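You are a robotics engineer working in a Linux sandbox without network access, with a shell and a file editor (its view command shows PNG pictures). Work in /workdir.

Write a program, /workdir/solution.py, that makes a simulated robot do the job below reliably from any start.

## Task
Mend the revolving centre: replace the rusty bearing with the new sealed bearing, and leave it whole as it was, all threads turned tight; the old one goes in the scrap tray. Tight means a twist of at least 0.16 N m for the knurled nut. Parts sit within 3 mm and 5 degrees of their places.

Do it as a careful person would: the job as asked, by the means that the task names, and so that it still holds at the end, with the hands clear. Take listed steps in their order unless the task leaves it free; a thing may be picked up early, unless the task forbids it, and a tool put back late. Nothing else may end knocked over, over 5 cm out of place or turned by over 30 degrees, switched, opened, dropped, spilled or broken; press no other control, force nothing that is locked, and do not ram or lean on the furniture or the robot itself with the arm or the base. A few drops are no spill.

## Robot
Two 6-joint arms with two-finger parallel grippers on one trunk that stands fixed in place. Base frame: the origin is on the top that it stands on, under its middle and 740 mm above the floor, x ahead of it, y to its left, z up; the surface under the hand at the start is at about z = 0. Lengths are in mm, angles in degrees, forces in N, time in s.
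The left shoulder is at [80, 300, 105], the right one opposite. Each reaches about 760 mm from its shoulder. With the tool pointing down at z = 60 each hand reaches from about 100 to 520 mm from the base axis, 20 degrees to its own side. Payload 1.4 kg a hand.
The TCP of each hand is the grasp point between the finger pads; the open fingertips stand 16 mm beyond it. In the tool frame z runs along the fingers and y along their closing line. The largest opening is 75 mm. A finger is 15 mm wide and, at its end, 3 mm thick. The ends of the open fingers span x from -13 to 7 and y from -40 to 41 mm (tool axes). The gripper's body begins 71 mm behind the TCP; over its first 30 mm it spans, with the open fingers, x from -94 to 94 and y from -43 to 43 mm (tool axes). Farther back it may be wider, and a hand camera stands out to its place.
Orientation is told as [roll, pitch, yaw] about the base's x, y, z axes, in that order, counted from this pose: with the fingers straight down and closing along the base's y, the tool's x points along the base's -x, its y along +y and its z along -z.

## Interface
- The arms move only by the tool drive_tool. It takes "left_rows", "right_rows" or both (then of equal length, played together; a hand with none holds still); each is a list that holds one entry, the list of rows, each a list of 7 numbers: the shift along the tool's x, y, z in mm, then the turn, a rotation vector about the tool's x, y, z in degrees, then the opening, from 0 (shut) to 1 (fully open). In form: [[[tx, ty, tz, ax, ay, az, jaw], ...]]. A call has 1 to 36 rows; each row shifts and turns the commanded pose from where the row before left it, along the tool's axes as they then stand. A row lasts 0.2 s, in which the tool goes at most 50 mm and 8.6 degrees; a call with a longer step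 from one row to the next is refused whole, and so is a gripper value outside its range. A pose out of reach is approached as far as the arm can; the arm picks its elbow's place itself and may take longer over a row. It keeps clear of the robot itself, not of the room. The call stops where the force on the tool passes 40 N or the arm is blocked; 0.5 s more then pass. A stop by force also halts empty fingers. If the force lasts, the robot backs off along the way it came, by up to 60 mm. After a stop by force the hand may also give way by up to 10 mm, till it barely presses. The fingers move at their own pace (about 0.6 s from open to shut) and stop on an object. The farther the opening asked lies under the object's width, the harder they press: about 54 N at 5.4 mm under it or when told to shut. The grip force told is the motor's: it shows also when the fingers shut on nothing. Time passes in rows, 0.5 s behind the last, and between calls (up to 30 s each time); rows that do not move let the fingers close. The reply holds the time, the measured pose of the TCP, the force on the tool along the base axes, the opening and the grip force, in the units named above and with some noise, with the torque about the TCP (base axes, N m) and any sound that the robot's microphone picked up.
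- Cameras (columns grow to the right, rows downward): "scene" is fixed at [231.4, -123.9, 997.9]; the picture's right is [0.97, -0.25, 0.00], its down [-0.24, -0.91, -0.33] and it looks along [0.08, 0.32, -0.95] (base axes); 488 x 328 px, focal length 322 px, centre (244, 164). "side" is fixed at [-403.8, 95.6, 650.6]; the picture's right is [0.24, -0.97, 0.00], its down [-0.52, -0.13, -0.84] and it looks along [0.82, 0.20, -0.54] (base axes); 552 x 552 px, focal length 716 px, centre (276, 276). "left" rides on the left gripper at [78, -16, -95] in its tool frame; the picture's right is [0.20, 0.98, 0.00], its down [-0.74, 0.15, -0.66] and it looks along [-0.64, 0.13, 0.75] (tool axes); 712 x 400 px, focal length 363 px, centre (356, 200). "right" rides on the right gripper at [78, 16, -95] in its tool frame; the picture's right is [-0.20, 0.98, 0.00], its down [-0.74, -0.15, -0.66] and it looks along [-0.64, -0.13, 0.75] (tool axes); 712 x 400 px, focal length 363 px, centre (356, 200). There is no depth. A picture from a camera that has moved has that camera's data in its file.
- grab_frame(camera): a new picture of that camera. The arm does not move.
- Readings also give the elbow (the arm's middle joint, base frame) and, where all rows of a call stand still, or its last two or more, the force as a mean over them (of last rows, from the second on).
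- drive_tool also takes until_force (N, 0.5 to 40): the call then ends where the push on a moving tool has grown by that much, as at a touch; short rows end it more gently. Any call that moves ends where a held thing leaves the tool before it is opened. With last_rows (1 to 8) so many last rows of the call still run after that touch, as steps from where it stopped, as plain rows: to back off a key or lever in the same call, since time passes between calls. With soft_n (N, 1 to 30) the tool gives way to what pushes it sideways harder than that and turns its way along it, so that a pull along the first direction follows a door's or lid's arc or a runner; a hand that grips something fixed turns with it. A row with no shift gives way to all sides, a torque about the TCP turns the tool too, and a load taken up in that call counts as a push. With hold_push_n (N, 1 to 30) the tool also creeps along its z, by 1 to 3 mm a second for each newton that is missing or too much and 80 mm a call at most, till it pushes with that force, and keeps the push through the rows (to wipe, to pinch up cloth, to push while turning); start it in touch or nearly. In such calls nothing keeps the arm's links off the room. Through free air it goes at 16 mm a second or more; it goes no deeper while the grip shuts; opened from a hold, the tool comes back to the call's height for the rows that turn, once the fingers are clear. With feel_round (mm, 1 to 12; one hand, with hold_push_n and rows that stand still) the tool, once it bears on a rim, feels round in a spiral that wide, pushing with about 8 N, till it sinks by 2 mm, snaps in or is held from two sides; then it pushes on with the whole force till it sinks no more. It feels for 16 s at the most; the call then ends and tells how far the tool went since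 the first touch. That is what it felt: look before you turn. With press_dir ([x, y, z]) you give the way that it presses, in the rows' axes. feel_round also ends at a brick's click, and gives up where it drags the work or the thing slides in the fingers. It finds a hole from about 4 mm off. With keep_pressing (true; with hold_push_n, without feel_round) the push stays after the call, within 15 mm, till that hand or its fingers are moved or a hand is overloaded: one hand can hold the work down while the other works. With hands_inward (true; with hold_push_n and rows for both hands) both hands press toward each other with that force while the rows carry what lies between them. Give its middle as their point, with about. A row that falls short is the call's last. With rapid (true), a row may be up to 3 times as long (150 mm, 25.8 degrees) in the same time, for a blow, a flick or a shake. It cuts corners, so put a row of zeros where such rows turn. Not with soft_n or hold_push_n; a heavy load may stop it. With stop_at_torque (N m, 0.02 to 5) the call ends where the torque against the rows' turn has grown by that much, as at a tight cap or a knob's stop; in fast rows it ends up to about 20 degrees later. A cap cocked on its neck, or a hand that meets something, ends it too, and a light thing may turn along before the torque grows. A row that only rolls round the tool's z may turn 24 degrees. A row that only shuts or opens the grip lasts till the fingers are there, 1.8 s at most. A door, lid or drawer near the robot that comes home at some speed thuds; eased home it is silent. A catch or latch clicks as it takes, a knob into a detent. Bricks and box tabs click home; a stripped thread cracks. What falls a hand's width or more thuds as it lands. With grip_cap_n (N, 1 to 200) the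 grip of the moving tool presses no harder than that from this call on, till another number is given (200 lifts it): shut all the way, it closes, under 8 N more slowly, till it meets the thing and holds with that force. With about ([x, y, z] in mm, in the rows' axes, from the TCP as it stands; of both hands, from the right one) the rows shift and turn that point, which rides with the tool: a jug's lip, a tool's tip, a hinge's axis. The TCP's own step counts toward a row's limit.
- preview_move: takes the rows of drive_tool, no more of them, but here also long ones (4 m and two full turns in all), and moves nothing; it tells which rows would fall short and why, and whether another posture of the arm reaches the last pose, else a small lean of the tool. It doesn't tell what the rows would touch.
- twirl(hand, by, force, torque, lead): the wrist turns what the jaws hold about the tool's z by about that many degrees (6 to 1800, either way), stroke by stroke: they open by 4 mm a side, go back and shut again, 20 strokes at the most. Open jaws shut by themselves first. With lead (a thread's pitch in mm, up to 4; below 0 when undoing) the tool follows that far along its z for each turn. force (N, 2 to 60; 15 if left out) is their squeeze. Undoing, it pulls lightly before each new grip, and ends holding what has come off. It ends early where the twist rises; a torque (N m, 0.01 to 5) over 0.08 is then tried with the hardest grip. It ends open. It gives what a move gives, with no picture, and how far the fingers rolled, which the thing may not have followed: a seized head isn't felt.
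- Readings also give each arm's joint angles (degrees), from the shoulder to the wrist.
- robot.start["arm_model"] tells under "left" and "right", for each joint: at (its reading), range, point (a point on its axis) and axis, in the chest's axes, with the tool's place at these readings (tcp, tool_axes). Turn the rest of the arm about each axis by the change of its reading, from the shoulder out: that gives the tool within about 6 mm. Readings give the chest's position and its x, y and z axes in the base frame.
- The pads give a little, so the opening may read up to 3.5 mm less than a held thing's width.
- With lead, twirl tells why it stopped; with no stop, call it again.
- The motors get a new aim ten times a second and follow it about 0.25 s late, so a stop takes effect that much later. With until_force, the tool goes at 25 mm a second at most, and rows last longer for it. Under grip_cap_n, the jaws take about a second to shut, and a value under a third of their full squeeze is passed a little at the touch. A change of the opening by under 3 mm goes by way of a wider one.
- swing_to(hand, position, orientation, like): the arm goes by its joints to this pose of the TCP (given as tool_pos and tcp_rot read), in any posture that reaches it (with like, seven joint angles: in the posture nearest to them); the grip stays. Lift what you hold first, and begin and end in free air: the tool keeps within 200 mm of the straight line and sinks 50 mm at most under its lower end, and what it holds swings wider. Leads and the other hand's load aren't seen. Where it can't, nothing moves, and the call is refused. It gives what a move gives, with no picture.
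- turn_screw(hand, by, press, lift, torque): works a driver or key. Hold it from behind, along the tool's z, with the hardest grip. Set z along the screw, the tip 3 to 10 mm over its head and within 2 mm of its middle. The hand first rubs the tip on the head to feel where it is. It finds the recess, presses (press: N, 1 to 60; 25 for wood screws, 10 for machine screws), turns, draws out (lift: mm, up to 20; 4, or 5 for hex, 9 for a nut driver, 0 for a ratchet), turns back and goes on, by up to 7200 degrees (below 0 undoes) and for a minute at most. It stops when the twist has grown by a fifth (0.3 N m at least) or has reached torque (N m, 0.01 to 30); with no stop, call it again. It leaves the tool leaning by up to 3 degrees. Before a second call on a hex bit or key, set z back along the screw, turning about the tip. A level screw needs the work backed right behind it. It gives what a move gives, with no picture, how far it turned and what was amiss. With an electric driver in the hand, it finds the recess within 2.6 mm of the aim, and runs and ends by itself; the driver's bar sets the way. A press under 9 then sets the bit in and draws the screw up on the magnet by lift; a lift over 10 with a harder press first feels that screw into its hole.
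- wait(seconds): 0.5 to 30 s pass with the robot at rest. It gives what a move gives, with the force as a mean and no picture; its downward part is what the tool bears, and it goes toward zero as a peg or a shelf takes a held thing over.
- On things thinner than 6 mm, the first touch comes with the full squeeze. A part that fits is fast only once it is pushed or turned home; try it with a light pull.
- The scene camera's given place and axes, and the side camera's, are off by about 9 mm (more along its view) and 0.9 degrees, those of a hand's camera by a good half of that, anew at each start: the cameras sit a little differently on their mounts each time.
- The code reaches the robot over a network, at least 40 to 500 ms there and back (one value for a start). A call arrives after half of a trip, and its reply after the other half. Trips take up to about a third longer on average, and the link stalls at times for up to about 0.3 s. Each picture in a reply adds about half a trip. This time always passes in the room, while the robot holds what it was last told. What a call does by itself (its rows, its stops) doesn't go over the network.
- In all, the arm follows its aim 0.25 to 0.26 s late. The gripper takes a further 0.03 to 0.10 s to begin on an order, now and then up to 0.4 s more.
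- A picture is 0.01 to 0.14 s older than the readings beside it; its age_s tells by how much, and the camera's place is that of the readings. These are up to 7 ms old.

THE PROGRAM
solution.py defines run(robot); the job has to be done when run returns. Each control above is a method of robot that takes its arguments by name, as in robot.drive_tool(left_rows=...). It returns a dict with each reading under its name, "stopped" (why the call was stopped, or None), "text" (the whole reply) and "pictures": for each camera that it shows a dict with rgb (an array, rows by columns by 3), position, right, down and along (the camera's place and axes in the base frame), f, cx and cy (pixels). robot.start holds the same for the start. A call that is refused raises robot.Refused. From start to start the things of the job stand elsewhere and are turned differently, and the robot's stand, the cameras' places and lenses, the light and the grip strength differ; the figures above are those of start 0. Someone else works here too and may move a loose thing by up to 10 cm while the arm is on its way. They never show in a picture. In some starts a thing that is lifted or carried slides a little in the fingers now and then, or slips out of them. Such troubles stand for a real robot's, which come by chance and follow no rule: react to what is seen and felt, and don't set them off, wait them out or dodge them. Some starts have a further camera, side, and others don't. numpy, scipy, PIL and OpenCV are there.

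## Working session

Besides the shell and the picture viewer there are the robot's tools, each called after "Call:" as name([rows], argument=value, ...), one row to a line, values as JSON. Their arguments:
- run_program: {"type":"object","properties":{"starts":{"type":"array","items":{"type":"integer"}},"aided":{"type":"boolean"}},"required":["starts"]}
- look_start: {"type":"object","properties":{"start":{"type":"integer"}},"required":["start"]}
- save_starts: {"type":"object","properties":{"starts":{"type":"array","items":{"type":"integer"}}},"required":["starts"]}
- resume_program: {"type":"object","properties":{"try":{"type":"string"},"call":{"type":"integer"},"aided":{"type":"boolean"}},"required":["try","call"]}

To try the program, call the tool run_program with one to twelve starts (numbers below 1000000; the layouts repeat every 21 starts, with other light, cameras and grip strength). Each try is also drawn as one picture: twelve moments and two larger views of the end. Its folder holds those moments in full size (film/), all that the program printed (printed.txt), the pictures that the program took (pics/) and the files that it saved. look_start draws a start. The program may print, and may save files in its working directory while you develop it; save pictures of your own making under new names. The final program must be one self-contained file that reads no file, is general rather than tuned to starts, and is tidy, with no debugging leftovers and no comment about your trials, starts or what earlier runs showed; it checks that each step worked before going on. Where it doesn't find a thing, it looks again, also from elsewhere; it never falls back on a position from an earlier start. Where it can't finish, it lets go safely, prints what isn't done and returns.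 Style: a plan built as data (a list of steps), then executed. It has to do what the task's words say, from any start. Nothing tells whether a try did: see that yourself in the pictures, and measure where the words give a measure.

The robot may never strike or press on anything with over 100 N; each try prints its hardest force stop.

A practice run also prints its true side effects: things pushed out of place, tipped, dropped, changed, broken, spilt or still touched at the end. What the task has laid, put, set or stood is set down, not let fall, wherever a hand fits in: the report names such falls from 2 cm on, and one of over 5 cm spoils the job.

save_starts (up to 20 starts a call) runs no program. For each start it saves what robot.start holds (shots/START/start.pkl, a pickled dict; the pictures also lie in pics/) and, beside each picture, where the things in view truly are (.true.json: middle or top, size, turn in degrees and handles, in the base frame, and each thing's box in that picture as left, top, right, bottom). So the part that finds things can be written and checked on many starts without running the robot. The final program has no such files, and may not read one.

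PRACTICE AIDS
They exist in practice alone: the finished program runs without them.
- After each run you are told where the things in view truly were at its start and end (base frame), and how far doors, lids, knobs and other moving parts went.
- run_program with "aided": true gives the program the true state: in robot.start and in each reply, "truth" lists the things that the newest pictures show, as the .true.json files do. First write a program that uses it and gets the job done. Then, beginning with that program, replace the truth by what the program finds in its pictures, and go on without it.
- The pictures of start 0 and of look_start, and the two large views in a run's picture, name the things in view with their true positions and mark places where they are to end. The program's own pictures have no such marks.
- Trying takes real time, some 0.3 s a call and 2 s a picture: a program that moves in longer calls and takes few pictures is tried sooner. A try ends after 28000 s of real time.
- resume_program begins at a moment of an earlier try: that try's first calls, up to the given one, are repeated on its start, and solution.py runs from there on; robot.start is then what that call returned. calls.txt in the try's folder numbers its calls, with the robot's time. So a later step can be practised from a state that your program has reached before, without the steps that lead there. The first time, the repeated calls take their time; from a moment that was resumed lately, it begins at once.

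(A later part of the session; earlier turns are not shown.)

```bash
cd /workdir && cat src/c_wmap.py src/d_arm.py src/e_room.py
```

```text
class Overview:
    """A picture sorted by colour and laid out over the table, to tell roughly where things are."""
    CELL = 3.0
    GRID = np.stack(np.meshgrid(np.arange(-60, 800, CELL), np.arange(-780, 780, CELL), indexing="ij"), axis=-1)
    # Each thing's colour, the height at which it shows, its inner and outer radius, and where table follows.
    LOOKS = {FOOT: ("dark", 35, 0, 36, 68), NUT: ("black", 12, 0, 11, 20), CONE: ("dark", 26, 0, 23, 38),
             SEALED: ("steel", 16, 12, 20, 27), RUSTY: ("rust", 12, 10, 19, 29)}

    def __init__(self, view):
        self.view = view
        red, green, blue = np.moveaxis(np.log(cv2.GaussianBlur(view.rgb, (0, 0), 0.6) + 8), -1, 0)
        teal, bluish, light = green - red, blue - green, (red + green + blue) / 3
        bare = (teal > 0.6 * np.percentile(teal, 90)) & (np.abs(bluish) < 0.35)
        if not bare.any():
            bare = ~bare
        teal_share = teal / max(np.median(teal[bare]), 0.1)
        bluish, light = bluish - np.median(bluish[bare]), light - np.median(light[bare])
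        orange, seal = ramp(teal, -0.3, -0.5), ramp(bluish, 0.1, 0.25) * ramp(light, -0.5, -0.2)
        table = ramp(teal_share, 0.35, 0.65) * (1 - seal) * ramp(light, -1.1, -0.7)
        other = (1 - table) * (1 - orange)
        self.colours = {"table": table, "orange": orange, "rust": ramp(teal, -0.05, -0.25),
                        "dark": np.maximum(other * ramp(light, 0.5, 0.2), ramp(light, -0.15, -0.4)),
                        "black": ramp(light, -0.35, -0.7),
                        "steel": other * ramp(light, -0.6, -0.25), "bright": other * ramp(light, -0.1, 0.25),
                        "thing": 1 - table}
        blocked = view.blocked()
        for colour in self.colours.values():
            colour[blocked] = 0

    def at(self, colour, points):
        """How much of that colour shows at the points; one half outside the picture."""
        pixels = self.view.project(points).astype(np.float32)
        return cv2.remap(self.colours[colour], pixels, None, cv2.INTER_LINEAR, borderValue=0.5)

    def layer(self, colour, z):
        points = np.dstack([self.GRID, np.full(self.GRID.shape[:2], z)])
        return self.at(colour, points), self.view.within(self.view.project(points), 0)

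    def ring_mean(self, layer, inner, outer):
        span = np.arange(-int(outer / self.CELL), int(outer / self.CELL) + 1) * self.CELL
        radius = np.hypot(span[:, None], span)
        ring = np.float32((radius >= inner) & (radius <= outer))
        return cv2.filter2D(layer, -1, ring / ring.sum())

    def spots(self, thing, count):
        """The places whose colours suit the thing best, each with its merit."""
        colour, z, inner, outer, clear = self.LOOKS[thing]
        (own, shown), (table, _) = self.layer(colour, z), self.layer("table", z)
        merit = shown * self.ring_mean(own, inner, outer) * self.ring_mean(table, clear, clear + 10)
        for _ in range(count):
            best = np.unravel_index(merit.argmax(), merit.shape)
            if merit[best] > 0.2:
                yield float(merit[best]), self.GRID[best]
            merit[norm(self.GRID - self.GRID[best], axis=-1) < 1.3 * clear] = 0

    def on_table(self, fit):
        """The fitted pose, moved along the line of sight onto the table."""
        where = self.view.pose @ fit.pose
        return pose(self.view.on_level(self.view.project(where[:3, 3]), 0), where[:3, :3])

    def candidates(self, thing, shape, yaws=(0,), count=10):
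        """The poses at which the thing may stand, each with its merit, the best first."""
        found, guesses = [], np.outer(yaws, (0, 0, 0, 1 / 180))
        for merit, spot in self.spots(thing, count):
            def place(guess):
                return inv(self.view.pose) @ standing(*(*spot, 0, 0) + guess * (30, 30, 8, 180))

            reach = 0.7 * self.LOOKS[thing][4] * self.view.focal / max(place(guesses[0])[2, 3], 150)
            fit = self.view.find(shape, place, guesses, int(reach), kept=2)
            found.append((fit.score * merit ** 0.5, self.on_table(fit)))
        return sorted(found, key=lambda candidate: -candidate[0])

    def bare(self, where):
        """Whether nothing but table shows round the place."""
        things, shown = self.layer("thing", 8)
        return (things * shown)[norm(self.GRID - where[:2, 3], axis=-1) < 48].mean() < 0.04

    def tray(self):
        """The likeliest pose of the tray, with its merit."""
        (orange, _), (table, _) = self.layer("orange", 15), self.layer("table", 15)
        span = np.arange(-36, 37) * self.CELL
        cells = np.stack(np.meshgrid(span, span, indexing="ij"), axis=-1)
        trials = []
        for yaw in range(0, 180, 6):
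            inside = ramp((np.abs(cells @ turn((0, 0, yaw))[:2, :2]) - TRAY.HALF).max(axis=-1), 14, -6)
            _, merit, _, (column, row) = cv2.minMaxLoc(cv2.filter2D(orange - table, -1, inside / inside.sum()))
            trials.append((merit, *self.GRID[row, column], 0, yaw))
        merit, *best = max(trials)
        return merit, standing(*best)

    def leaflet(self):
        """The likeliest pose of the leaflet, whose sheet faces the robot, with its merit."""
        cells = self.GRID[::7, ::7].reshape(-1, 2)
        rim = LEAFLET.SIDES[::2, :3]
        middle = rim.mean(axis=0)
        trials = []
        for yaw in range(-180, 1, 6):
            inner, outer = (np.c_[cells, np.zeros(len(cells))][:, None]
                            + carry(standing(0, 0, 0, yaw), middle + scale * (rim - middle)) for scale in (0.9, 1.12))
            merit = (self.at("bright", inner) * (1 + self.at("table", outer) - self.at("bright", outer))
                     - self.at("table", inner)).mean(axis=1)
            trials.append((merit.max(), *cells[merit.argmax()], yaw))
        _, x, y, yaw = max(trials)
        fit = self.view.find(
            LEAFLET, lambda guess: inv(self.view.pose) @ standing(*(x, y, 0, yaw) + guess * (20, 20, 15, 4)),
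            scattered(30, (0, 0, 1, 1)), 12)
        return fit.score, self.on_table(fit)


# --------------------------------------------------------------------- arm

FULL_OPENING = 75.0
GRASP = pose((0, 0, 19), FINGERS_DOWN)  # a well held part, in the tool frame
PINCH = np.array([0, 0, 10])  # the middle of the pads' hold on it


class Setback(Exception):
    """A step didn't work."""


def pitched(pitch):
    """The grasp with the part turned about the fingers' closing line."""
    return pose(PINCH, turn((0, pitch, 0))) @ shifted(GRASP, -PINCH)


def pitch_of(grasp):
    return heading(-grasp[[2, 0], 2])


def over(where, z, yaw, grasp=GRASP):
    """The tool's pose when it holds a part upright over the place, its bottom at z."""
    return standing(*where[:2, 3], z, yaw) @ inv(grasp)


def partway(start, end, share):
    swing = turn_vector(end[:3, :3] @ start[:3, :3].T)
    return pose(start[:3, 3] + share * (end[:3, 3] - start[:3, 3]), turn(share * swing) @ start[:3, :3])


class Kinematics:
    """The arm's joints, by the model that the robot gives."""

    def __init__(self, model, chest):
        self.at, self.limits = np.array(model["at"]), np.array(model["range"]).T
        self.points, self.axes = np.add(model["point"], chest), np.array(model["axis"])
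        axes = Rotation.from_matrix(np.transpose(model["tool_axes"])).as_matrix()
        self.tool = pose(np.add(model["tcp"], chest), axes)
        self.root = self.points[0, :2]

    def forward(self, joints):
        """The tool's pose, its change with each joint, and a point on each joint."""
        moved, points, axes = np.eye(4), [], []
        for point, axis, angle in zip(self.points, self.axes, joints - self.at):
            points.append(carry(moved, point))
            axes.append(moved[:3, :3] @ axis)
            turned = turn(axis * angle)
            moved = moved @ pose(point - turned @ point, turned)
        tool, points = moved @ self.tool, np.array(points)
        return tool, np.c_[np.radians(np.cross(axes, tool[:3, 3] - points)), axes].T, points

    def inverse(self, goal):
        """The joint angles, limits aside, that put the tool there; None if it is too far."""
        joints = self.at.copy()
        joints[0] = heading(goal[:2, 3] - self.root) * self.axes[0, 2]
        for _ in range(25):
            tool, change, _ = self.forward(joints)
            miss = np.r_[goal[:3, 3] - tool[:3, 3], turn_vector(goal[:3, :3] @ tool[:3, :3].T)]
            if np.abs(miss).max() < 0.02:
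                return joints
            step = np.linalg.lstsq(change, miss, rcond=1e-4)[0]
            joints += step * min(1, 25 / np.abs(step).max())
        return None

    def leeway(self, joints):
        """How far the joints are from their limits."""
        if joints is None:
            return -np.inf
        return np.minimum(joints - self.limits[0], self.limits[1] - joints)[self.axes.any(axis=1)].min()


class Lean:
    """How the hand's true tilt (about x and y) and height differ from the readings.

    It is learnt from the pictures, as offsets of the joints plus a part that
    changes smoothly from place to place, plus the joints' play.
    """
    OFFSETS = np.array([1.5, 1.5, 0.0, 1.5, 3.0, 3.0, 3.0])
    SMOOTH, EXTENT, PLAY = np.array([0.6, 0.6, 2.0]), 120.0, np.array([0.3, 0.3, 0.8])

    def __init__(self, kinematics):
        self.kinematics = kinematics
        self.postures, self.values, self.covariance = [], np.zeros(0), np.zeros((0, 0))

    def posture(self, joints):
        tool, change, _ = self.kinematics.forward(joints)
        return tool[:3, 3], change[[3, 4, 2]] * self.OFFSETS

    def shared(self, one, others):
        blocks = [one[1] @ other[1].T
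                  + np.diag(self.SMOOTH ** 2) * np.exp(-0.5 * (norm(one[0] - other[0]) / self.EXTENT) ** 2)
                  for other in others]
        return np.hstack([np.zeros((3, 0))] + blocks)

    def expect(self, joints):
        """The mean and covariance of the difference at these joint angles."""
        here = self.posture(joints)
        shared = self.shared(here, self.postures)
        gain = np.linalg.solve(self.covariance, shared.T).T
        return gain @ self.values, self.shared(here, [here]) - gain @ shared.T + np.diag(self.PLAY ** 2)

    def learn(self, joints, value, doubt):
        here = self.posture(joints)
        shared = self.shared(here, self.postures)
        own = self.shared(here, [here]) + np.diag(self.PLAY ** 2) + doubt
        self.covariance = np.block([[self.covariance, shared.T], [shared, own]])
        self.postures.append(here)
        self.values = np.r_[self.values, value]

    @staticmethod
    def applied(tool, lean):
        return pose(tool[:3, 3] + lean[2] * UP, turn((lean[0], lean[1], 0)) @ tool[:3, :3])


class Arm:
    """One arm with its gripper and camera. Goals are true poses; aims are poses as the arm reads them."""
    WIGGLE = np.array([1.6, -2.0, 0.0, 2.6, -1.6, 1.4, 0.0])

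    def __init__(self, robot, side):
        self.robot, self.side, self.reply = robot, side, robot.start
        self.kinematics = Kinematics(robot.start["arm_model"][side], robot.start["chest position"])
        self.root = standing(*self.kinematics.root)
        self.lean = Lean(self.kinematics)
        self.aim, self.opening = self.read_pose, FULL_OPENING
        self.mount, self.calibrated = inv(self.read_pose) @ View(robot.start["pictures"][side]).pose, False

    def reading(self, name):
        return np.array(self.reply[f"{self.side}_{name}"], float)

    @property
    def read_pose(self):
        axes = Rotation.from_euler("xyz", self.reading("tcp_rot"), degrees=True).as_matrix()
        return pose(self.reading("tool_pos"), axes @ FINGERS_DOWN)

    @property
    def joints(self):
        return self.reading("joint angles")

    @property
    def width(self):
        return float(self.reading("grip_width"))

    @property
    def tool(self):
        return Lean.applied(self.read_pose, self.lean.expect(self.joints)[0])

    @property
    def yaw(self):
        return heading(self.tool[:3, 1]) - 90

    def azimuth(self, where):
        return heading(where[:3, 3] - self.root[:3, 3])

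    def aim_for(self, goal):
        """The aim for a goal, with the fingers leaning outward if the joints need that."""
        tip, across = (goal @ GRASP)[:3, 3], turn(self.azimuth(goal) * UP)[:, 1]
        for angle in np.r_[0:10, 10:61:2]:
            leaned = pose(tip, turn(-angle * across)) @ shifted(goal, -tip)
            joints = self.kinematics.inverse(leaned)
            if joints is not None:
                aim = Lean.applied(leaned, -self.lean.expect(joints)[0])
                if self.kinematics.leeway(self.kinematics.inverse(aim)) > 2:
                    return aim
        raise Setback("the place is out of reach")

    def attained(self, goal):
        """The true pose that the tool takes for a goal, and two points of the wrist."""
        aim = self.aim_for(goal)
        joints = self.kinematics.inverse(aim)
        return Lean.applied(aim, self.lean.expect(joints)[0]), self.kinematics.forward(joints)[2][4:6]

    def faces(self, goal, where):
        """Whether the camera has the place in its picture when the tool is at the goal."""
        seen = inv(self.attained(goal)[0] @ self.mount) @ where
        return (np.abs(seen[:2, 3]) < np.multiply((0.8, 0.47), seen[2, 3])).all()

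    def way(self, goals, pace):
        """Aims that lead through the goals, at most `pace` apart."""
        aims = [self.aim]
        for goal in goals:
            start, end = aims[-1], self.aim_for(goal)
            step = inv(start) @ end
            count = int(max(norm(step[:3, 3]) / pace, norm(turn_vector(step[:3, :3])) / 8)) + 1
            aims += [partway(start, end, row / count) for row in range(1, count + 1)]
        return aims[1:]

    def wiggled(self, aims, sizes):
        """The aims with all joints swinging to and fro, which frees them of their friction."""
        change = self.kinematics.forward(self.joints)[1] @ self.WIGGLE
        swings = np.outer(sizes * (-1) ** np.arange(len(aims)), change)
        return [pose(aim[:3, 3] + swing[:3], turn(swing[3:]) @ aim[:3, :3]) for aim, swing in zip(aims, swings)]

    def rows(self, aims):
        steps = [inv(start) @ end for start, end in zip([self.aim] + aims, aims)]
        rows = [np.r_[step[:3, 3], turn_vector(step[:3, :3]), self.opening / FULL_OPENING].tolist() for step in steps]
        return {f"{self.side}_rows": [rows]}

    def reaches(self, goals, margin):
        """Whether the arm keeps clear of the robot's body through the goals, and that far round the last."""
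        aims = [self.aim_for(goal) for goal in goals]
        aims += [shifted(aims[-1], turn(yaw * UP) @ (margin, 0, -5)) for yaw in range(0, 360, 60)]
        return "fall short" not in self.robot.preview_move(**self.rows(aims))["text"]

    def follow(self, aims, **options):
        """Drive through the aims, a row each."""
        for first in range(0, len(aims), 36):
            chunk = aims[first:first + 36]
            self.reply = self.robot.drive_tool(**self.rows(chunk), **options)
            if self.reply["stopped"] or "out of reach" in self.reply["text"]:
                self.aim = self.read_pose
                raise Setback(self.reply["stopped"] or "the arm falls short")
            self.aim = chunk[-1]

    def move(self, *goals, pace=20):
        self.follow(self.way(goals, pace))

    def ease(self, goal, pace=1.5):
        """Creep to the goal with a slight wiggle, which keeps the hand on its line."""
        aims = self.way([goal], pace)
        self.follow(self.wiggled(aims, 0.45) + aims[-1:])

    def settle(self, goal, tolerance):
        """Move to the goal in free air, and trim the command till the hand rests there."""
        aim = self.aim_for(goal)
        for trial in range(4):
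            miss = norm((self.read_pose @ GRASP - aim @ GRASP)[:3, 3] * (1, 1, 0.6))
            if trial == 3 and miss > tolerance + 3:
                raise Setback("the hand doesn't get there")
            if trial:
                self.aim = partway(aim, self.read_pose, 0.5 + 0.5 * ramp(miss, 1, 4))
            if miss < tolerance and norm(turn_vector((inv(aim) @ self.read_pose)[:3, :3])) < 3 or trial == 3:
                return
            self.follow(self.way([goal], 15) + self.wiggled([aim] * 14, np.linspace(1, 0.3, 14)) + [aim])

    def open(self, opening):
        """Stop pushing and open the fingers."""
        self.follow([partway(self.aim, shifted(self.read_pose, 3 * UP), row / 3) for row in (1, 2, 3)])
        self.opening = min(opening, FULL_OPENING)
        self.follow([self.aim] * 3)

    def shut(self, force):
        self.opening = 0
        self.follow([self.aim] * 4, grip_cap_n=force)

    def grips(self, part):
        return self.opening == 0 and -3.5 < self.width - 2 * part.radius < 2

    def view(self):
        view = View(self.robot.grab_frame(camera=self.side)["pictures"][self.side])
        if not self.calibrated:
            self.calibrate(view)
        view.pose = self.tool @ self.mount
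        view.blockers = [(Fingers(self.width), inv(self.mount))]
        return view

    def calibrate(self, view):
        """Find how the camera sits on the hand, from the open fingers in its picture."""
        fit = view.find(Fingers(self.width),
                        lambda guess: inv(self.mount @ pose(guess[:3] * (3.5, 3.5, 7), turn(0.4 * guess[3:]))),
                        np.outer(np.linspace(-4, 4, 41), np.eye(6)[2]), 45, kept=8)
        if fit.score > 0.6:
            self.mount, self.calibrated = inv(fit.pose), True

    def sight(self, view, shape, expected, doubt, height=0.0, fallen=False):
        """The pose of a thing that stands near the expected one, truest at that height on it, or None.

        A fallen thing may lie any way round. The sight also teaches the lean,
        and sets the view's pose by the thing.
        """
        read, (lean, covariance) = self.read_pose, self.lean.expect(self.joints)
        spread = np.linalg.cholesky(covariance)

        def thing(guess):
            turned = shape.tumbled(expected, 90 * guess[5:]) if fallen else expected @ standing(0, 0, 0, 4 * guess[5])
            return shifted(turned, (*doubt * guess[3:5], 0))

        def place(guess):
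            return inv(Lean.applied(read, lean + spread @ guess[:3]) @ self.mount) @ thing(guess)

        count, size = (400, 8) if fallen else (int(6 * doubt + 6 * spread[2, 2]), 6)
        fit = view.find(shape, place, scattered(count, np.ones(size)), int(15 + 3 * doubt), 3 + count // 25)
        if fit.score < 0.5 or norm(fit.guess[:3]) > 6:
            return None
        after = inv(inv(fit.information + np.eye(6))[:3, :3])
        alone = inv(after - 0.999 * np.eye(3))
        self.lean.learn(self.joints, lean + spread @ alone @ after @ fit.guess[:3], spread @ alone @ spread.T)
        found = thing(fit.guess)
        found[:2, 3] = carry(self.tool @ self.mount @ fit.pose, height * UP)[:2]
        view.pose = found @ inv(fit.pose)
        return found


# -------------------------------------------------------------------- room

TRAVEL = 136.0  # a carried part's bottom is this high
ROOMY = 28.0  # a wider gap than this is no safer


def hand_points():
    """Points that fill the open fingers, the gripper's body and the camera, in the tool frame."""
    points = np.mgrid[-90:100:12, -88:89:12.5, -104:17:12].reshape(3, -1).T
    x, y, z = np.abs(points + (45, 0, 88)).T
    return points[Fingers(FULL_OPENING).holds(points, 2) | (z < 20) & ((x < 46) | (y < 30))]


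@cache
def enclosing_planes(thing):
    """For each of the thing's hulls, planes that touch it at its faces, edges and corners."""
    slants = [turn(yaw * UP) @ turn((0, slant, 0))[:, 2] for yaw in range(0, 360, 45) for slant in (0, 45, 90)]
    planes = []
    for hull in thing.hulls:
        normals = np.unique(np.vstack([ConvexHull(hull).equations[:, :3], slants]).round(3), axis=0)
        planes.append(np.c_[normals, -(hull @ normals.T).max(axis=0)])
    return planes


class Room:
    """Where the things were last seen, and how much room they leave."""
    HAND = hand_points()
    TRUNK = Round([(0, 52), (45, 52)]), Round([(0, 22), (900, 22)])
    SHOULDER = Round([(0, 42), (45, 42)])

    def __init__(self, arms):
        self.places, self.taken = {}, []
        self.fixed = [(part, pose()) for part in self.TRUNK] + [(self.SHOULDER, arm.root) for arm in arms]

    def gaps(self, points, but=None):
        """How far each point is from the nearest thing."""
        things = [(thing, where) for thing, where in chain(self.fixed, self.places.items()) if thing is not but]
        hulls = [planes @ inv(where) for thing, where in things for planes in enclosing_planes(thing)]
        return np.min([(points @ planes[:, :3].T + planes[:, 3]).max(axis=-1) for planes in hulls], axis=0)

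    def clearance(self, arm, goals, but=None):
        """The least gap that the hand and wrist leave at these goals; only the fingers may come near the table."""
        try:
            tools, wrists = zip(*map(arm.attained, goals))
        except Setback:
            return -np.inf
        hands = np.array([carry(tool, self.HAND) for tool in tools])
        return min(self.gaps(hands, but).min(), self.gaps(np.array(wrists)).min() - 55,
                   hands[:, self.HAND[:, 2] < -60, 2].min())

    def best_stance(self, arm, where, but, cost):
        """The hand's yaw and pitch with most room on its way down to the place, less their cost; or None."""
        stances = []
        for turned, pitch in product(range(-100, 101, 10), range(-39, 40, 13)):
            yaw, twist = arm.azimuth(where) + turned, 0.03 * abs(turned)
            stances.append((twist + cost(over(where, where[2, 3], yaw, pitched(pitch))), twist, yaw, pitch))
        best, choice = -np.inf, None
        for least, twist, yaw, pitch in sorted(stances):
            if ROOMY - least <= best:
                break
            descent = [over(where, z, yaw, pitched(pitch)) for z in np.linspace(TRAVEL, where[2, 3], 4)]
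            if (gap := min(self.clearance(arm, descent, but), ROOMY)) < 0:
                continue
            merit = gap - twist - cost(arm.attained(descent[-1])[0])
            route = merit > best and self.route(arm, where, yaw)
            for margin, merit in ((14, merit), (6, merit - gap / 2)):
                if route and merit > best and arm.reaches(route + descent, margin):
                    best, choice = merit, (yaw, pitch)
        return choice

    def route(self, arm, where, yaw, z=TRAVEL):
        """Goals at that height from the hand to the place, bent toward the shoulder if need be; none if all is barred."""
        start = arm.tool @ GRASP
        shares = np.linspace(0, 1, int(apart(start, where) / 40) + 4)
        turns = [wrapped(arm.yaw - arm.azimuth(start)), wrapped(yaw - arm.azimuth(where))]
        nearest = np.clip(min(apart(start, arm.root), apart(where, arm.root)), 118, 150)
        for bend in (0, 40, 100, 200, -60):
            goals = []
            for share in shares:
                point = partway(start, where, share)
                reach = max(apart(point, arm.root) - bend * np.sin(np.pi * share), nearest)
                point = arm.root @ standing(0, 0, 0, arm.azimuth(point)) @ standing(reach, 0)
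                goals.append(over(point, z, arm.azimuth(point) + np.interp(share, (0, 1), turns)))
            if self.clearance(arm, goals) > min(5, self.clearance(arm, goals[:1]) - 3):
                return goals
        return []

    def free_spot(self, arms):
        """A place on the table near the centre that has room round it and that these arms reach."""
        spots = np.mgrid[165:500:15, -600:600:15, 5:6].reshape(3, -1).T
        merit = np.minimum(self.gaps(spots), 85) - 0.1 * norm(spots - self.places[FOOT][:3, 3], axis=1)
        for arm in arms:
            merit -= 2 * np.maximum(np.abs(norm(spots - arm.root[:3, 3], axis=1) - 280) - 90, 0)
        for where in self.taken:
            merit -= np.maximum(100 - norm(spots - where[:3, 3], axis=1), 0)
        return standing(*spots[merit.argmax(), :2])
```

```bash
cd /workdir && cat src/f_job.py
```

```text
# --------------------------------------------------------------------- job

SEATS = {RUSTY: 58.0, SEALED: 58.0, CONE: 59.5, NUT: 99.6}  # the height of each part's bottom on the spindle
HEAD = Stack((CONE, SEATS[CONE]), (NUT, SEATS[NUT]))
WHOLE = Stack((FOOT, 0), (HEAD, 0))
THREAD_START, THREAD_LEAD = 107.3, 1.25
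SNUG, TIGHT = 0.2, 0.35  # N m beyond the free-running twist; 0.16 is asked for
CARRYING_GRIP, TURNING_GRIP = 18, 45  # N
TRIES = 6


class Job:
    """The steps of the repair. One arm moves at a time, while the other waits aside."""

    def __init__(self, robot):
        self.robot = robot
        self.arms = [Arm(robot, side) for side in ("left", "right")]
        self.room = Room(self.arms)
        self.places = self.room.places
        self.held, self.pitch, self.grasp = None, 0.0, GRASP
        self.fallen, self.scene_shift, self.twists = set(), np.zeros(3), []

    # Moving about

    @property
    def height(self):
        """The height at which a well held part's bottom would be."""
        return (self.arm.tool @ GRASP)[2, 3]

    @property
    def askew(self):
        return abs(pitch_of(self.grasp)) > 8

    @property
    def worker(self):
        return self.nearest_arm(self.places[FOOT])

    def nearest_arm(self, where):
        return min(self.arms, key=lambda arm: apart(arm.root, where))

    def use(self, arm):
        if arm is not self.arm:
            self.withdraw()
            self.arm = arm

    def rise(self):
        here, yaw, hand = self.arm.tool @ GRASP, self.arm.yaw, pitched(pitch_of(inv(self.arm.tool)))
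        goal = TRAVEL
        for _ in range(4):
            if self.height > TRAVEL - 10:
                return
            self.arm.move(over(here, goal, yaw, hand), pace=12)
            goal += min(TRAVEL - self.height, 12)
        raise Setback("the hand doesn't come up")

    def travel(self, where, yaw, pitch=0):
        self.rise()
        if not self.held:
            self.arm.opening = FULL_OPENING
        z = TRAVEL + 20 * self.askew
        if not (route := self.room.route(self.arm, where, yaw, z)):
            raise Setback("there is no free way")
        self.arm.move(*route, over(route[-1] @ GRASP, z, yaw, pitched(pitch)), pace=25)

    def withdraw(self):
        azimuth = 80 * np.sign(self.arm.root[1, 3])
        self.travel(self.arm.root @ standing(0, 0, 0, azimuth) @ standing(200, 0), azimuth)

    def recover(self):
        """After a setback, let go of what isn't carried and note a part that was lost."""
        if self.held and not self.arm.grips(self.held):
            here = self.arm.tool @ GRASP
            over_spindle = apart(here, self.places[FOOT]) < 10
            self.places[self.held] = self.seat(self.held) if over_spindle else self.grounded(here)
            self.fallen.add(self.held)
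            self.held, self.grasp = None, GRASP
        if not self.held and self.arm.opening == 0 and self.arm.width > 5:
            self.arm.open(self.arm.width + 20)

    # Looking

    def view(self):
        """A picture from the hand, which also tells how a held part sits in the fingers."""
        view = self.arm.view()
        if self.held:
            def place(guess):
                slide = pose(guess[:3] * (2.5, 0.7, 2.5), turn((guess[3], 0, 0)))
                return inv(self.arm.mount) @ slide @ pitched(self.pitch + 5 * guess[4])

            fit = view.find(self.held, place, scattered(24, (1, 1, 1, 1, 2)), 25)
            if not self.arm.grips(self.held):
                raise Setback("the part has left the fingers")
            if fit.score > 0.4:
                self.grasp = self.arm.mount @ fit.pose
            view.blockers.append((self.held, inv(self.arm.mount) @ self.grasp))
        return view

    def look_at(self, where, back=45):
        """A picture of the place, best with the hand that far short of it."""
        self.rise()
        for short, turned in product((back, 0, 110), (0, 45, -45, 90, -90)):
            yaw = self.arm.azimuth(where) + turned
            vantage = standing(*where[:2, 3], 0, yaw) @ standing(-short, 0)
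            if (route := self.room.route(self.arm, vantage, yaw)) and self.arm.faces(route[-1], where):
                self.travel(vantage, yaw)
                return self.view()
        raise Setback("the place can't be looked at")

    def fixed_view(self, camera):
        view = View(self.robot.grab_frame(camera=camera)["pictures"][camera])
        view.pose = shifted(view.pose, self.scene_shift * (camera == "scene"))
        return view

    def overviews(self):
        """Ever more looks at the table: from the fixed cameras, then from each hand."""
        self.withdraw()
        for camera in ("scene", "side"):
            if camera in self.robot.start["pictures"]:
                yield Overview(self.fixed_view(camera))
        for arm in [self.arm] if self.held else self.arms:
            for azimuth in range(-70, 71, 35):
                self.use(arm)
                yield Overview(self.look_at(arm.root @ standing(0, 0, 0, azimuth) @ standing(170, 0)))

    def in_tray(self, where):
        return TRAY in self.places and (np.abs((inv(self.places[TRAY]) @ where)[:2, 3]) < TRAY.HALF - 8).all()

    def grounded(self, where):
        """An upright pose on what lies under the place."""
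        on_foot = (np.abs((inv(self.places[FOOT]) @ where)[:2, 3]) < FOOT.BLOCK[:2]).all()
        return standing(*where[:2, 3], 2 * FOOT.BLOCK[2] if on_foot else TRAY.FLOOR * self.in_tray(where))

    def seat(self, part):
        return shifted(self.places[FOOT], SEATS[part] * UP)

    def mounted(self, part):
        return part in self.places and part.lowest(self.places[part]) > SEATS[part] - 5

    def see_centre(self, view, but=None):
        """Measure the centre's place anew."""
        parts = [(part, SEATS[part]) for part in SEATS if self.mounted(part) and part is not but]
        for doubt in (2, 8):
            found = self.arm.sight(view, Stack((FOOT, 0), (SPINDLE, 0), *parts), self.places[FOOT], doubt,
                                   min(self.height, SPINDLE.height))
            if found is not None:
                self.places[FOOT] = self.places[SPINDLE] = found
                return found
        raise Setback("the centre isn't seen")

    def see(self, part, view, doubt):
        """Measure the part's place anew, near where it is thought to be."""
        if self.mounted(part):
            z = self.places[part][2, 3]
            view.blockers.append((part, inv(view.pose) @ shifted(self.places[FOOT], z * UP)))
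            centre = self.see_centre(view, but=part)
            view.blockers.pop()
            heights = np.r_[0, np.arange(SEATS[part], SPINDLE.height + 1, 1.5) - z]
            fit = view.find(part, lambda guess: inv(view.pose) @ centre @ pose(z * UP + guess * (0.4, 0.4, 20)),
                            np.outer(heights / 20, UP), 2)
            found = view.pose @ fit.pose if fit.score > 0.45 and norm(fit.guess) < 6 else None
        else:
            view.blockers.append((Stack((FOOT, 0), (SPINDLE, 0)), inv(view.pose) @ self.places[FOOT]))
            found = self.arm.sight(view, part, self.places[part], doubt, fallen=part in self.fallen)
            if found is not None and part in (RUSTY, SEALED) and tilt(found) > 100:
                found = part.tumbled(found, (180, 0, 0))
        if found is None:
            del self.places[part]
            raise Setback("the part isn't where it was")
        self.places[part] = found

    def held_offset(self):
        """Where the held part's bottom is, counted from the foot of the centre."""
        view = self.view()
        centre = self.see_centre(view)
        return (view.pose @ inv(self.arm.mount) @ self.grasp - centre)[:3, 3]

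    def leads(self, part):
        """The places at which the part may be, the likeliest first."""
        if part in self.places:
            yield self.places[part]
        yield self.seat(part)
        for overview in self.overviews():
            for merit, where in overview.candidates(part, part)[:3]:
                if merit > 0.2 and self.room.gaps(where[:3, 3] + 5 * UP) > -4:
                    yield self.grounded(where)
        for x, y in product((-1, 1), repeat=2):
            for nook in (self.places[FOOT] @ standing(30 * x, 25 * y), self.places[FOOT] @ standing(55 * x, 45 * y)):
                yield self.grounded(nook)

    def stance(self, part):
        """The best yaw and pitch for gripping a loose part, or None."""
        def cost(tool):
            across, along = (inv(tool) @ self.places[part])[1:3, 2].clip(-1, 1)
            return 1.7 * np.degrees(np.arccos(-along)) + 0.3 * np.degrees(np.arcsin(across)) ** 2

        return self.room.best_stance(self.arm, self.stand_in(part), part, cost)

    def stand_in(self, part):
        """Where an upright part would stand to be gripped at the same point as this one."""
        point = carry(self.places[part] @ inv(GRASP), PINCH) - carry(inv(GRASP), PINCH)
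        return standing(*point[:2], max(point[2], part.lowest(self.places[part])))

    def locate(self, part):
        """Find the part with a hand that can grip it."""
        for lead in self.leads(part):
            self.places[part] = lead
            try:
                for arm in sorted(self.arms, key=lambda arm: apart(arm.root, lead) - 120 * (arm is self.worker)):
                    self.use(arm)
                    if self.mounted(part) or self.stance(part):
                        return self.see(part, self.look_at(lead, 20 if self.mounted(part) else 45), 15)
            except Setback as setback:
                print(f"Looking further: {setback}.")
            self.places.pop(part, None)
        self.fallen.add(part)
        raise Setback("the part isn't found within reach")

    def locate_tray(self):
        """Look at the tray from close by, till it is seen where it was expected."""
        overviews = self.overviews()
        for _ in range(10):
            expected = self.places.get(TRAY)
            if expected is not None:
                overview = Overview(self.look_at(expected, 70))
            elif (overview := next(overviews, None)) is None:
                break
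            merit, found = overview.tray()
            self.places.pop(TRAY, None)
            if merit > 0.22:
                self.places[TRAY] = found
                if expected is not None and apart(found, expected) < 20:
                    return found
        raise Setback("the tray isn't found")

    # Handling

    def close_on(self, part, yaw, pitch, lifts, force=CARRYING_GRIP):
        """Come down to the part, looking at it from each of these heights over it, and grip it."""
        def goal(lift):
            stand = self.stand_in(part)
            return over(stand, stand[2, 3] + lift + abs(pitch) / 15, yaw, pitched(pitch))

        for lift in lifts:
            self.arm.settle(goal(lift), 2.5 + lift / 10)
            self.see(part, self.view(), 2 + lift / 10)
        self.arm.settle(goal(0), 1.3)
        grasp = inv(self.arm.tool) @ self.places[part]
        if abs(grasp[1, 2]) > 0.4:
            raise Setback("the part lies across the fingers")
        self.arm.shut(force)
        if not self.arm.grips(part):
            raise Setback("the fingers missed the part")
        self.pitch = pitch_of(grasp)

    def pick_up(self, part):
        self.locate(part)
        where, mounted = self.stand_in(part), self.mounted(part)
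        if not (stance := (self.arm.azimuth(where), 0) if mounted else self.stance(part)):
            raise Setback("there is no room for the hand")
        self.travel(where, *stance)
        if mounted and part is NUT:
            self.unscrew()
        else:
            self.close_on(part, *stance, (35, 0) if mounted else (55, 20, 0))
        self.held, self.grasp, where = part, pitched(self.pitch), self.places.pop(part)
        self.fallen.discard(part)
        if mounted:
            self.arm.ease(over(where, TRAVEL, self.arm.yaw), pace=2.5)
        self.rise()

    def take(self, part):
        """Get the part squarely into the hand that works on the centre, by way of the table if need be."""
        for _ in range(TRIES):
            if self.held is part and self.arm is self.worker and not self.askew:
                return
            if self.held:
                self.park()
            self.pick_up(part)
        raise Setback("the part doesn't come to sit squarely in the fingers")

    def lower(self, start, gap):
        """Ease the tool down from the start till the held part rests, which it should after that gap."""
        heights = [self.height]
        for depth in np.arange(5, gap + 35, 5):
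            self.arm.ease(shifted(start, -depth * UP))
            heights.append(self.height)
            if len(heights) > 3 and heights[-3] - heights[-1] < 3:
                return
        raise Setback("the part finds no rest")

    def let_go(self, where):
        part, self.held, self.grasp = self.held, None, GRASP
        self.places[part] = where
        self.arm.open(2 * part.radius + 20)
        self.see(part, self.view(), 8 if part in self.fallen else 4)

    def set_down(self, where, on=None):
        """Set the held part down there, as nearly upright as the hand can turn it."""
        def goal(lift):
            tool = over(where, 0, yaw, pitched(pitch))
            return shifted(tool, (where[2, 3] + lift - self.held.lowest(tool @ self.grasp)) * UP)

        if not (stance := self.room.best_stance(self.arm, where, on, lambda tool: 1.7 * tilt(tool @ self.grasp))):
            raise Setback("there is no room for the hand")
        yaw, pitch = stance
        self.travel(where, yaw, pitch)
        self.arm.move(goal(40), pace=15)
        self.view()
        self.arm.move(goal(12), pace=6)
        self.lower(goal(12), 12)
        resting = self.arm.tool @ self.grasp
        if self.held.lowest(resting) > where[2, 3] + 12:
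            raise Setback("something lies under the part")
        if tilt(resting) > 15:
            self.fallen.add(self.held)
        self.let_go(standing(*carry(resting, self.held.height / 2 * UP)[:2], where[2, 3]))

    def park(self):
        """Set the held part down on a bare spot of the table."""
        for _ in range(5):
            spot = self.room.free_spot({self.arm, self.worker})
            if Overview(self.look_at(spot)).bare(spot):
                return self.set_down(spot)
            self.room.taken.append(spot)
        raise Setback("no bare spot is found")

    # The nut

    def swing(self, z, way, start=-90, end=90):
        """Turn the hand about the spindle, along the thread if it grips: way 1 undoes, way -1 tightens."""
        centre, climb = self.places[FOOT], THREAD_LEAD / 360 * (self.arm.opening == 0)
        self.arm.move(*[over(centre, z + way * (angle + 90) * climb, self.arm.azimuth(centre) + way * angle, self.grasp)
                        for angle in np.r_[start + 30:end:30, end]])

    def strokes(self, way):
        """Grip the nut again and again for half a turn that way. Gives its height each time."""
        yaw = self.arm.azimuth(self.places[FOOT]) - 90 * way
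        self.travel(self.places[FOOT], yaw)
        self.close_on(NUT, yaw, 0, (18, 0), TURNING_GRIP)
        for _ in range(22):
            z = self.places[NUT][2, 3]
            yield z
            self.arm.open(2 * NUT.radius + 20)
            self.swing(z + 1, -way)
            self.close_on(NUT, yaw, 0, (0,), TURNING_GRIP)
        raise Setback("the nut doesn't follow its thread")

    def unscrew(self):
        for z in self.strokes(1):
            self.swing(z, 1)
            if z > THREAD_START - 2:
                before = self.height
                self.arm.ease(over(self.places[FOOT], before + 12, self.arm.yaw))
                if self.height > before + 4:
                    return

    def tighten(self):
        """Run the nut down in steps, shorter near its seat, till the twist has risen and stays up."""
        self.mount(NUT)
        for z in self.strokes(-1):
            angle, felt = -90, 0
            while angle < 90 or felt:
                step = 3 if felt else 10 if z < SEATS[NUT] + 1.3 else 30
                self.swing(z, -1, angle, angle + step)
                self.twists.append(self.arm.reading("wrist_torque")[2])
                angle, twist = angle + step, self.twists[-1] - np.median(self.twists)
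                felt = felt + 1 if twist > SNUG and angle < 105 else 0
                if felt > 10 or felt > 1 and twist > TIGHT:
                    return self.arm.open(2 * NUT.radius + 20)

    # Steps

    def survey(self):
        """Take both arms out of the way, find the centre, and note what else stands on the table."""
        scenes = [Overview(View(self.robot.start["pictures"]["scene"]))]
        self.note_things(scenes)
        for self.arm in self.arms:
            self.withdraw()
        scenes.append(Overview(self.fixed_view("scene")))
        self.note_things(scenes)
        for overview in chain(scenes, self.overviews()):
            for merit, lead in overview.candidates(FOOT, WHOLE, range(-90, 90, 15), 24)[:2]:
                likely = merit > 0.3 and self.room.gaps(lead[:3, 3] + 5 * UP, SEALED) > 0
                if not likely or (centre := self.find_centre(lead)) is None:
                    continue
                if overview in scenes:
                    self.scene_shift = (centre - lead)[:3, 3]
                for thing, where in self.places.items():
                    self.places[thing] = shifted(where, self.scene_shift)
                for part in (FOOT, SPINDLE, RUSTY, CONE, NUT):
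                    self.places[part] = shifted(centre, SEATS.get(part, 0) * UP)
                return
        raise Setback("the centre isn't found")

    def note_things(self, scenes):
        """Note the likeliest place of each thing that the pictures show."""
        sightings = {LEAFLET: [scene.leaflet() for scene in scenes], TRAY: [scene.tray() for scene in scenes],
                     SEALED: [candidate for scene in scenes for candidate in scene.candidates(SEALED, SEALED)]}
        for thing, candidates in sightings.items():
            merit, where = max(candidates, key=lambda candidate: candidate[0], default=(0, None))
            if merit > 0.22:
                self.places[thing] = where

    def find_centre(self, lead):
        """The centre's pose near the lead, or None: first its round head, then how its foot is turned, then both."""
        self.use(self.nearest_arm(lead))
        view = self.look_at(lead)
        if (where := self.arm.sight(view, HEAD, lead, 20)) is None:
            return None
        seen = inv(view.pose) @ where
        view.blockers.append((HEAD, seen))
        fit = view.find(FOOT, lambda guess: seen @ standing(*guess * (4, 4, 4, 180)),
                        np.outer(range(-90, 90, 6), (0, 0, 0, 1 / 180)), 15)
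        if fit.score < 0.4:
            return None
        where = where @ standing(0, 0, 0, 180 * fit.guess[3])
        return self.arm.sight(self.look_at(where, 20), WHOLE, where, 5)

    def lay_aside(self, part):
        self.take(part)
        self.park()

    def scrap(self, part):
        self.take(part)
        self.set_down(shifted(self.locate_tray(), TRAY.FLOOR * UP), TRAY)
        self.locate_tray()
        if not self.in_tray(self.places[part]):
            raise Setback("the part lies beside the tray")

    def mount(self, part):
        """Put the part on the spindle: on its seat, or the nut on the start of its thread."""
        rest = THREAD_START if part is NUT else SEATS[part]
        if self.mounted(part):
            self.locate(part)
            if self.mounted(part) and self.places[part][2, 3] < rest + 1.5:
                return
        self.take(part)
        yaw = self.arm.azimuth(self.places[FOOT]) + 90 * (part is NUT)
        self.travel(self.places[FOOT], yaw)
        self.held_offset()
        if self.askew:
            raise Setback("the part sits askew in the fingers")
        for _ in range(4):
            self.arm.settle(over(self.places[FOOT], SPINDLE.height + 6, yaw, self.grasp), 1.0)
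            if norm(self.held_offset()[:2]) < 1:
                break
        self.lower(over(self.places[FOOT], SPINDLE.height + 6, yaw, self.grasp), SPINDLE.height + 6 - rest)
        if self.held_offset()[2] > rest + 1.5:
            self.arm.ease(over(self.places[FOOT], TRAVEL, yaw, self.grasp), pace=2.5)
            raise Setback("the part catches on the spindle")
        if part is NUT:
            self.swing(rest - 5, -1)
        self.let_go(shifted(self.places[FOOT], rest * UP))
        if self.places[part][2, 3] > rest + 1.5:
            raise Setback("the part stands proud")

    def inspect(self):
        view = self.look_at(self.places[FOOT], 20)
        self.see(NUT, view, 2)
        if abs(self.places[NUT][2, 3] - SEATS[NUT]) > 1.5:
            raise Setback("the nut isn't on its seat")

    def give_up(self):
        if self.held:
            self.park()
        self.withdraw()


PLAN = [
    ("find the revolving centre", Job.survey),
    ("unscrew the nut and lay it aside", Job.lay_aside, NUT),
    ("lift the cone head off and lay it aside", Job.lay_aside, CONE),
    ("put the rusty bearing in the scrap tray", Job.scrap, RUSTY),
    ("fit the sealed bearing", Job.mount, SEALED),
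    ("put the cone head back", Job.mount, CONE),
    ("put the nut on its thread", Job.mount, NUT),
    ("turn the nut tight", Job.tighten),
    ("check the mended centre", Job.inspect),
    ("take the hand away", Job.withdraw),
]


def attempt(job, name, action, *arguments):
    """Do a step, anew after each setback. Tells whether it worked."""
    for _ in range(TRIES):
        try:
            job.recover()
            action(job, *arguments)
            print(f"Done: {name}.")
            return True
        except (Setback, job.robot.Refused) as setback:
            print(f"Setback in '{name}': {setback}.")
    return False


def run(robot):
    job = Job(robot)
    for index, step in enumerate(PLAN):
        if not attempt(job, *step):
            attempt(job, "let go safely", Job.give_up)
            print("Not done: " + "; ".join(name for name, *_ in PLAN[index:]) + ".")
            return
```

```bash
cd /workdir && cat dev/hooks.py; ls dev; cat dev/e10.py; cat dev/sum.sh; cat dev/sub.py
```

```text
# ---- dev hooks
import pickle as _pk,os as _os,sys as _sys,time as _time
np.set_printoptions(precision=1,suppress=True,linewidth=200)
_LOG=[];_N=[0];_R=[None]
def _name(shape):
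    if isinstance(shape,Stack): return '+'.join(_name(s) for s,_ in shape.layers)
    return next((k for k,v in globals().items() if v is shape),type(shape).__name__)
def _stack(skip=('follow','move','call','attempt','run','_find','_sight','<module>')):
    f=_sys._getframe(2);n=[]
    while f and f.f_code.co_name!='attempt':
        if f.f_code.co_name not in skip and f.f_code.co_name[0]!='_': n.append(f.f_code.co_name)
        f=f.f_back
    return n
_vi=View.__init__
def _init(s,p):
    _vi(s,p);_N[0]+=1;s.n=_N[0];s.pic=p;s.call=_R[0].n if _R[0] else 0
    _os.makedirs('v',exist_ok=True);cv2.imwrite(f'v/{s.n}.png',np.ascontiguousarray(s.pic['rgb'][...,::-1]))
View.__init__=_init
_vf=View.find
def _find(s,shape,place,*a,**k):
    f=_vf(s,shape,place,*a,**k);by=_stack()
    pack=lambda x:('F',x.half*2) if isinstance(x,Fingers) else ('S',[(pack(a),z) for a,z in x.layers]) if isinstance(x,Stack) else ('N',_name(x))
    if 'candidates' in by: return f
    _LOG.append(dict(n=s.n,by=by,pic={k:v for k,v in s.pic.items() if k!='rgb'},cam=s.pose,name=_name(shape),shape=pack(shape),pose=f.pose,score=f.score,guess=f.guess,info=f.information,blockers=[(pack(a),T) for a,T in s.blockers],**getattr(s,'extra',{})))
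    x=''
    if by[0]=='view': H=s.extra['mount']@f.pose;x=f'held {H[:3,3]} {turn_vector(H[:3,:3]@FINGERS_DOWN)}'
    if by[0]=='see': x=f'z {(s.pose@f.pose)[2,3]:.1f}'
    print(f'    fit#{len(_LOG)-1} v{s.n} {by[0]} {_name(shape)} {f.score:.2f} g',f.guess,x)
    return f
View.find=_find
_av=Arm.view
def _view(s,*a,**k):
    v=_av(s,*a,**k);v.extra=dict(read=s.read_pose,joints=s.joints,mount=s.mount,side=s.side,width=s.width);return v
Arm.view=_view
_as=Arm.sight
def _sight(s,*a,**k):
    T=_as(s,*a,**k);print('    sight',_show(T),'grasp at',(s.tool@GRASP)[:3,3],'lean',s.lean.expect(s.joints)[0]);return T
Arm.sight=_sight
def _show(r):
    if isinstance(r,np.ndarray) and r.shape==(4,4): return f'{r[:3,3]}@{heading(r[:3,0]):.0f}'+(f'/{tilt(r):.0f}' if r[2,2]<.99 else '')
    if isinstance(r,(list,tuple)): return '('+' '.join(_show(x) for x in r[:3])+')'
    return f'{r:.2f}' if isinstance(r,float) else str(r)
def _trace(cls,name):
    g=getattr(cls,name)
    def _f(s,*a,**k):
        r=g(s,*a,**k);print('   ',name,f'v{s.view.n}' if cls is Overview else '',_name(a[0]) if a and name=='candidates' else '',_show(r));return r
    setattr(cls,name,_f)
for _c,_n in((Overview,'candidates'),(Overview,'tray'),(Overview,'leaflet'),(Overview,'bare'),(Room,'best_stance'),(Room,'free_spot'),(Job,'held_offset')):
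    if hasattr(_c,_n): _trace(_c,_n)
class _Robot:
    def __init__(s,r): s.r=r;s.start=r.start;s.Refused=r.Refused;s.n=0;_R[0]=s;s.last={}
    def __getattr__(s,name):
        def call(**k):
            s.n+=1;r=getattr(s.r,name)(**k)
            if name in('grab_frame','preview_move'):
                for t in r.get('truth') or []:
                    if 'centre' in t and s.last.get(t['name'])!=(key:=(t['centre'],t['tilt'],t['yaw'])): s.last[t['name']]=key;print('      TRUE',t['name'],*key)
                return r
            h=k.get('hand','right' if 'right_rows' in k else 'left');rows=k.pop(h+'_rows',[[]])[0];k.pop('hand',0)
            extra={a:str(b)[:110] for a,b in r.items() if not a.startswith('stopped in') and a not in('text','t','truth','pictures','chest position','chest axes') and not a.startswith(('left_','right_')) and 'joints allow' not in a and b}
            print(f'  c{s.n} t{r["t"]:.0f} {h[0]} {"<".join(_stack()[:2])} {len(rows)}',np.array(r[h+'_tool_pos']),np.array(r[h+'_tcp_rot']),'F',np.array(r[h+'_ft_force']),'Tz',r[h+'_wrist_torque'][2],'w',r[h+'_grip_width'],r[h+'_grasp_force'],extra or '')
            return r
        return call
_run=run
def run(robot):
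    t=_time.process_time()
    try: _run(_Robot(robot))
    finally:
        _pk.dump(_LOG,open('fits.pkl','wb'));print('cpu',round(_time.process_time()-t),'views',_N[0]);print('\n'*2500)
common.py
d1.py
d2.py
d3.py
d4.py
d5.py
d6.py
d7.py
d8.py
dims.py
e1.py
e10.py
e2.py
e3.py
e4.py
e5.py
e6.py
e7.py
e8.py
e9.py
hooks.py
kin.py
lib.py
model.py
ov.py
p.py
slides.py
sub.py
sum.sh
tz.py
tz2.py
def run(robot):
    import pickle
    model=MODEL
    robot.start['arm_model']=model
    robot.start['pictures']=robot.grab_frame(camera='left')['pictures']
    a=Arm(robot,'left');a.GRIP_FORCE=CAP
    a.shut()
    try:
        for k in range(12):
            a.follow([shifted(a.aim,12*UP*(k<11))]) if STEP else a.follow([shifted(a.aim,11.5*UP*(i+1)*(k==0)) for i in range(12)])
    except Setback: print(a.reply['text'][:300])
    for _ in range(3): robot.grab_frame(camera='scene')
#!/bin/bash
# sum.sh NNN : one-screen summary of the runs
for d in /workdir/runs/$1_*; do echo "== $(basename $d) done $(grep -c '^Done' $d/printed.txt) $(grep '^cpu' $d/printed.txt)"; grep -nE "^(Setback|Not|Trace)|^Looking further: [^t]|^Looking further: the[^ ]|^Looking further: the [^p]" $d/printed.txt | cut -c1-${2:-210} | head -${3:-8}; done
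def sub(f,a,b):
    f=f if f.startswith('/') else __import__('glob').glob(f'/workdir/src/{f}*.py')[0]
    s=open(f).read();assert s.count(a)==1,(f,a,s.count(a));open(f,'w').write(s.replace(a,b))
```

```bash
cd /workdir && ls runs | tail -20; ls runs/023_start34; head -c 3000 runs/023_start34/printed.txt; tail -5 runs/023_start34/calls.txt | cut -c1-200; nproc; free -g
```

```text
017_start8
018_start11
019_start11
020_start11
021_start11
022_start19
022_start20
022_start21
022_start22
022_start23
022_start24
022_start25
022_start26
022_start27
022_start28
022_start29
022_start30
023_start33
023_start34
023_start45
calls.txt
film
film.png
fits.pkl
pics
printed.txt
solution.py
v
    fit#0 v3 leaflet LEAFLET 0.72 g [ 0.6 -0.7  0.  -1. ] 
    leaflet v3  (0.72 [562.1 -37.4   0. ]@-148)
    tray v3  (0.35 [546. 282.   0.]@42)
    candidates v3 SEALED ((0.95 [209.3 120.7   0. ]@85) (0.18 [247.6 450.8   0. ]@-13) (0.18 [354.1 -62.5   0. ]@25))
  c1 t4 l rise<travel 4 [396.8 293.4 145. ] [-0.3 -1.   0. ] F [-0.9  0.5 -2.2] Tz 0.0 w 74.9 0.0 
  c2 t10 l travel<withdraw 26 [ 92.6 490.9 153.3] [ 0.3  0.9 79.7] F [ 0.5 -2.7 -2. ] Tz 0.05 w 74.9 0.0 
  c3 t11 r rise<travel 3 [ 389.9 -219.7  143.9] [ 0.6 -0.8  0.3] F [-0.2 -1.  -2.4] Tz 0.04 w 75.2 0.1 
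  c4 t12 r rise<travel 1 [ 388.2 -220.4  156. ] [ 0.9 -2.6  0.3] F [ 0.5 -1.  -2.2] Tz 0.02 w 75.2 0.1 
  c5 t18 r travel<withdraw 28 [  94.4 -492.5  153.2] [ -0.5   0.6 -80.1] F [ 0.3  2.7 -2.7] Tz -0.04 w 75.2 0.0 
      TRUE sealed bearing [196.0, 122.0, 8.0] 0 -56.0
      TRUE cone head [293.0, 131.0, 79.0] 0 -135.0
      TRUE knurled nut [293.0, 131.0, 108.0] 0 -135.0
    fit#1 v3 leaflet LEAFLET 0.72 g [ 0.6 -0.7  0.  -1. ] 
    leaflet v3  (0.72 [562.1 -37.4   0. ]@-148)
    fit#2 v4 leaflet LEAFLET 0.69 g [ 0.6 -0.7  0.1 -1. ] 
    leaflet v4  (0.69 [561.9 -37.2   0. ]@-148)
    tray v3  (0.35 [546. 282.   0.]@42)
    tray v4  (0.78 [549. 279.   0.]@42)
    candidates v3 SEALED ((0.95 [209.3 120.7   0. ]@85) (0.18 [247.6 450.8   0. ]@-13) (0.18 [354.1 -62.5   0. ]@25))
    candidates v4 SEALED ((0.95 [209.3 120.7   0. ]@80) (0.17 [353.7 -61.9   0. ]@23) (0.16 [276.5 120.7   0. ]@-12))
    candidates v3 FOOT ((0.82 [305.5 127.5   0. ]@44) (0.29 [44.3 10.7  0. ]@-98) (0.24 [407.  -40.8   0. ]@32))
  c7 t30 r travel<withdraw 5 [  93.9 -493.2  154. ] [ -0.5   0.4 -80.2] F [ 0.4  2.2 -1.4] Tz -0.02 w 75.2 0.1 
  c8 t36 l travel<look_at 26 [265.6 154.6 154.6] [ -0.4   0.2 -34.6] F [-3.1  2.2 -2. ] Tz 0.01 w 74.9 0.1 
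      TRUE scrap tray [534.0, 289.0, 15.0] 0 -140.0
      TRUE leaflet [547.0, -20.0, 133.0] 0 -147.0
    fit#3 v5 calibrate Fingers 0.90 g [-0.7  1.1 -1.3  0.1 -0.6 -0.4] 
    fit#4 v5 sight CONE+NUT 0.77 g [ 0.2  0.5  0.4 -0.6 -0.1 -0. ] 
    sight [293.3 125.5   0. ]@44 grasp at [264.9 154.7 138. ] lean [0.5 1.7 2.4]
    fit#5 v5 find_centre FOOT 0.82 g [-0.  -0.   0.1  0. ] 
  c10 t40 l travel<look_at 5 [274.1 140.4 153.1] [  0.2  -1.4 -36.3] F [-3.4  2.3 -1.9] Tz 0.01 w 74.9 0.0 
    fit#6 v6 sight FOOT+CONE+NUT 0.83 g [ 0.3  0.3 -0.1  0.  -0.   0. ] 
    sight [293.7 125.3   0. ]@45 grasp at [273.9 140.4 136.3] lean [0.6 1.8 2.2]
Done: find the revolving centre.
  c12 t43 l travel<look_at 5 [274.2 140.1 153.2] [  0.2  -1.5 -36.3] F [-1.2  1.5 -0.8] Tz 0.0 w 74.9 0.1 
    fit#7 v7 sight FOOT+SPINDLE+RUSTY+CONE 0.86 g [ 0.2  0.1 -0.3 -0.   0.  -0. ] 
    sight [293.7 125.3   0. ]@45 grasp at [274.  140.1 136.2] lean [0.7 1.8 2. ]
    fit#8 v7 see NUT 0.63 g [ 0.  -0.3 -0. ] z 99.0
  c14 t46 l travel<pick_up 5 [290.8 126.6 152. ] [  0.1  -2.  -36.5] F [-2.8  2.9 -1.9] Tz 0.01 w 74.9 0.0 
  c15 t50 l travel<strokes 14 [294.  126.5 152.9] [   1.     0.  -125.3] F [ 3.516 1132.9 s drive_tool
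517 1134.2 s drive_tool
518 1137.1 s drive_tool
519 1137.3 s grab_frame
520 1145.0 s drive_tool
2
               total        used        free      shared  buff/cache   available
Mem:               3           0           3           0           0           3
Swap:              0           0           0
```

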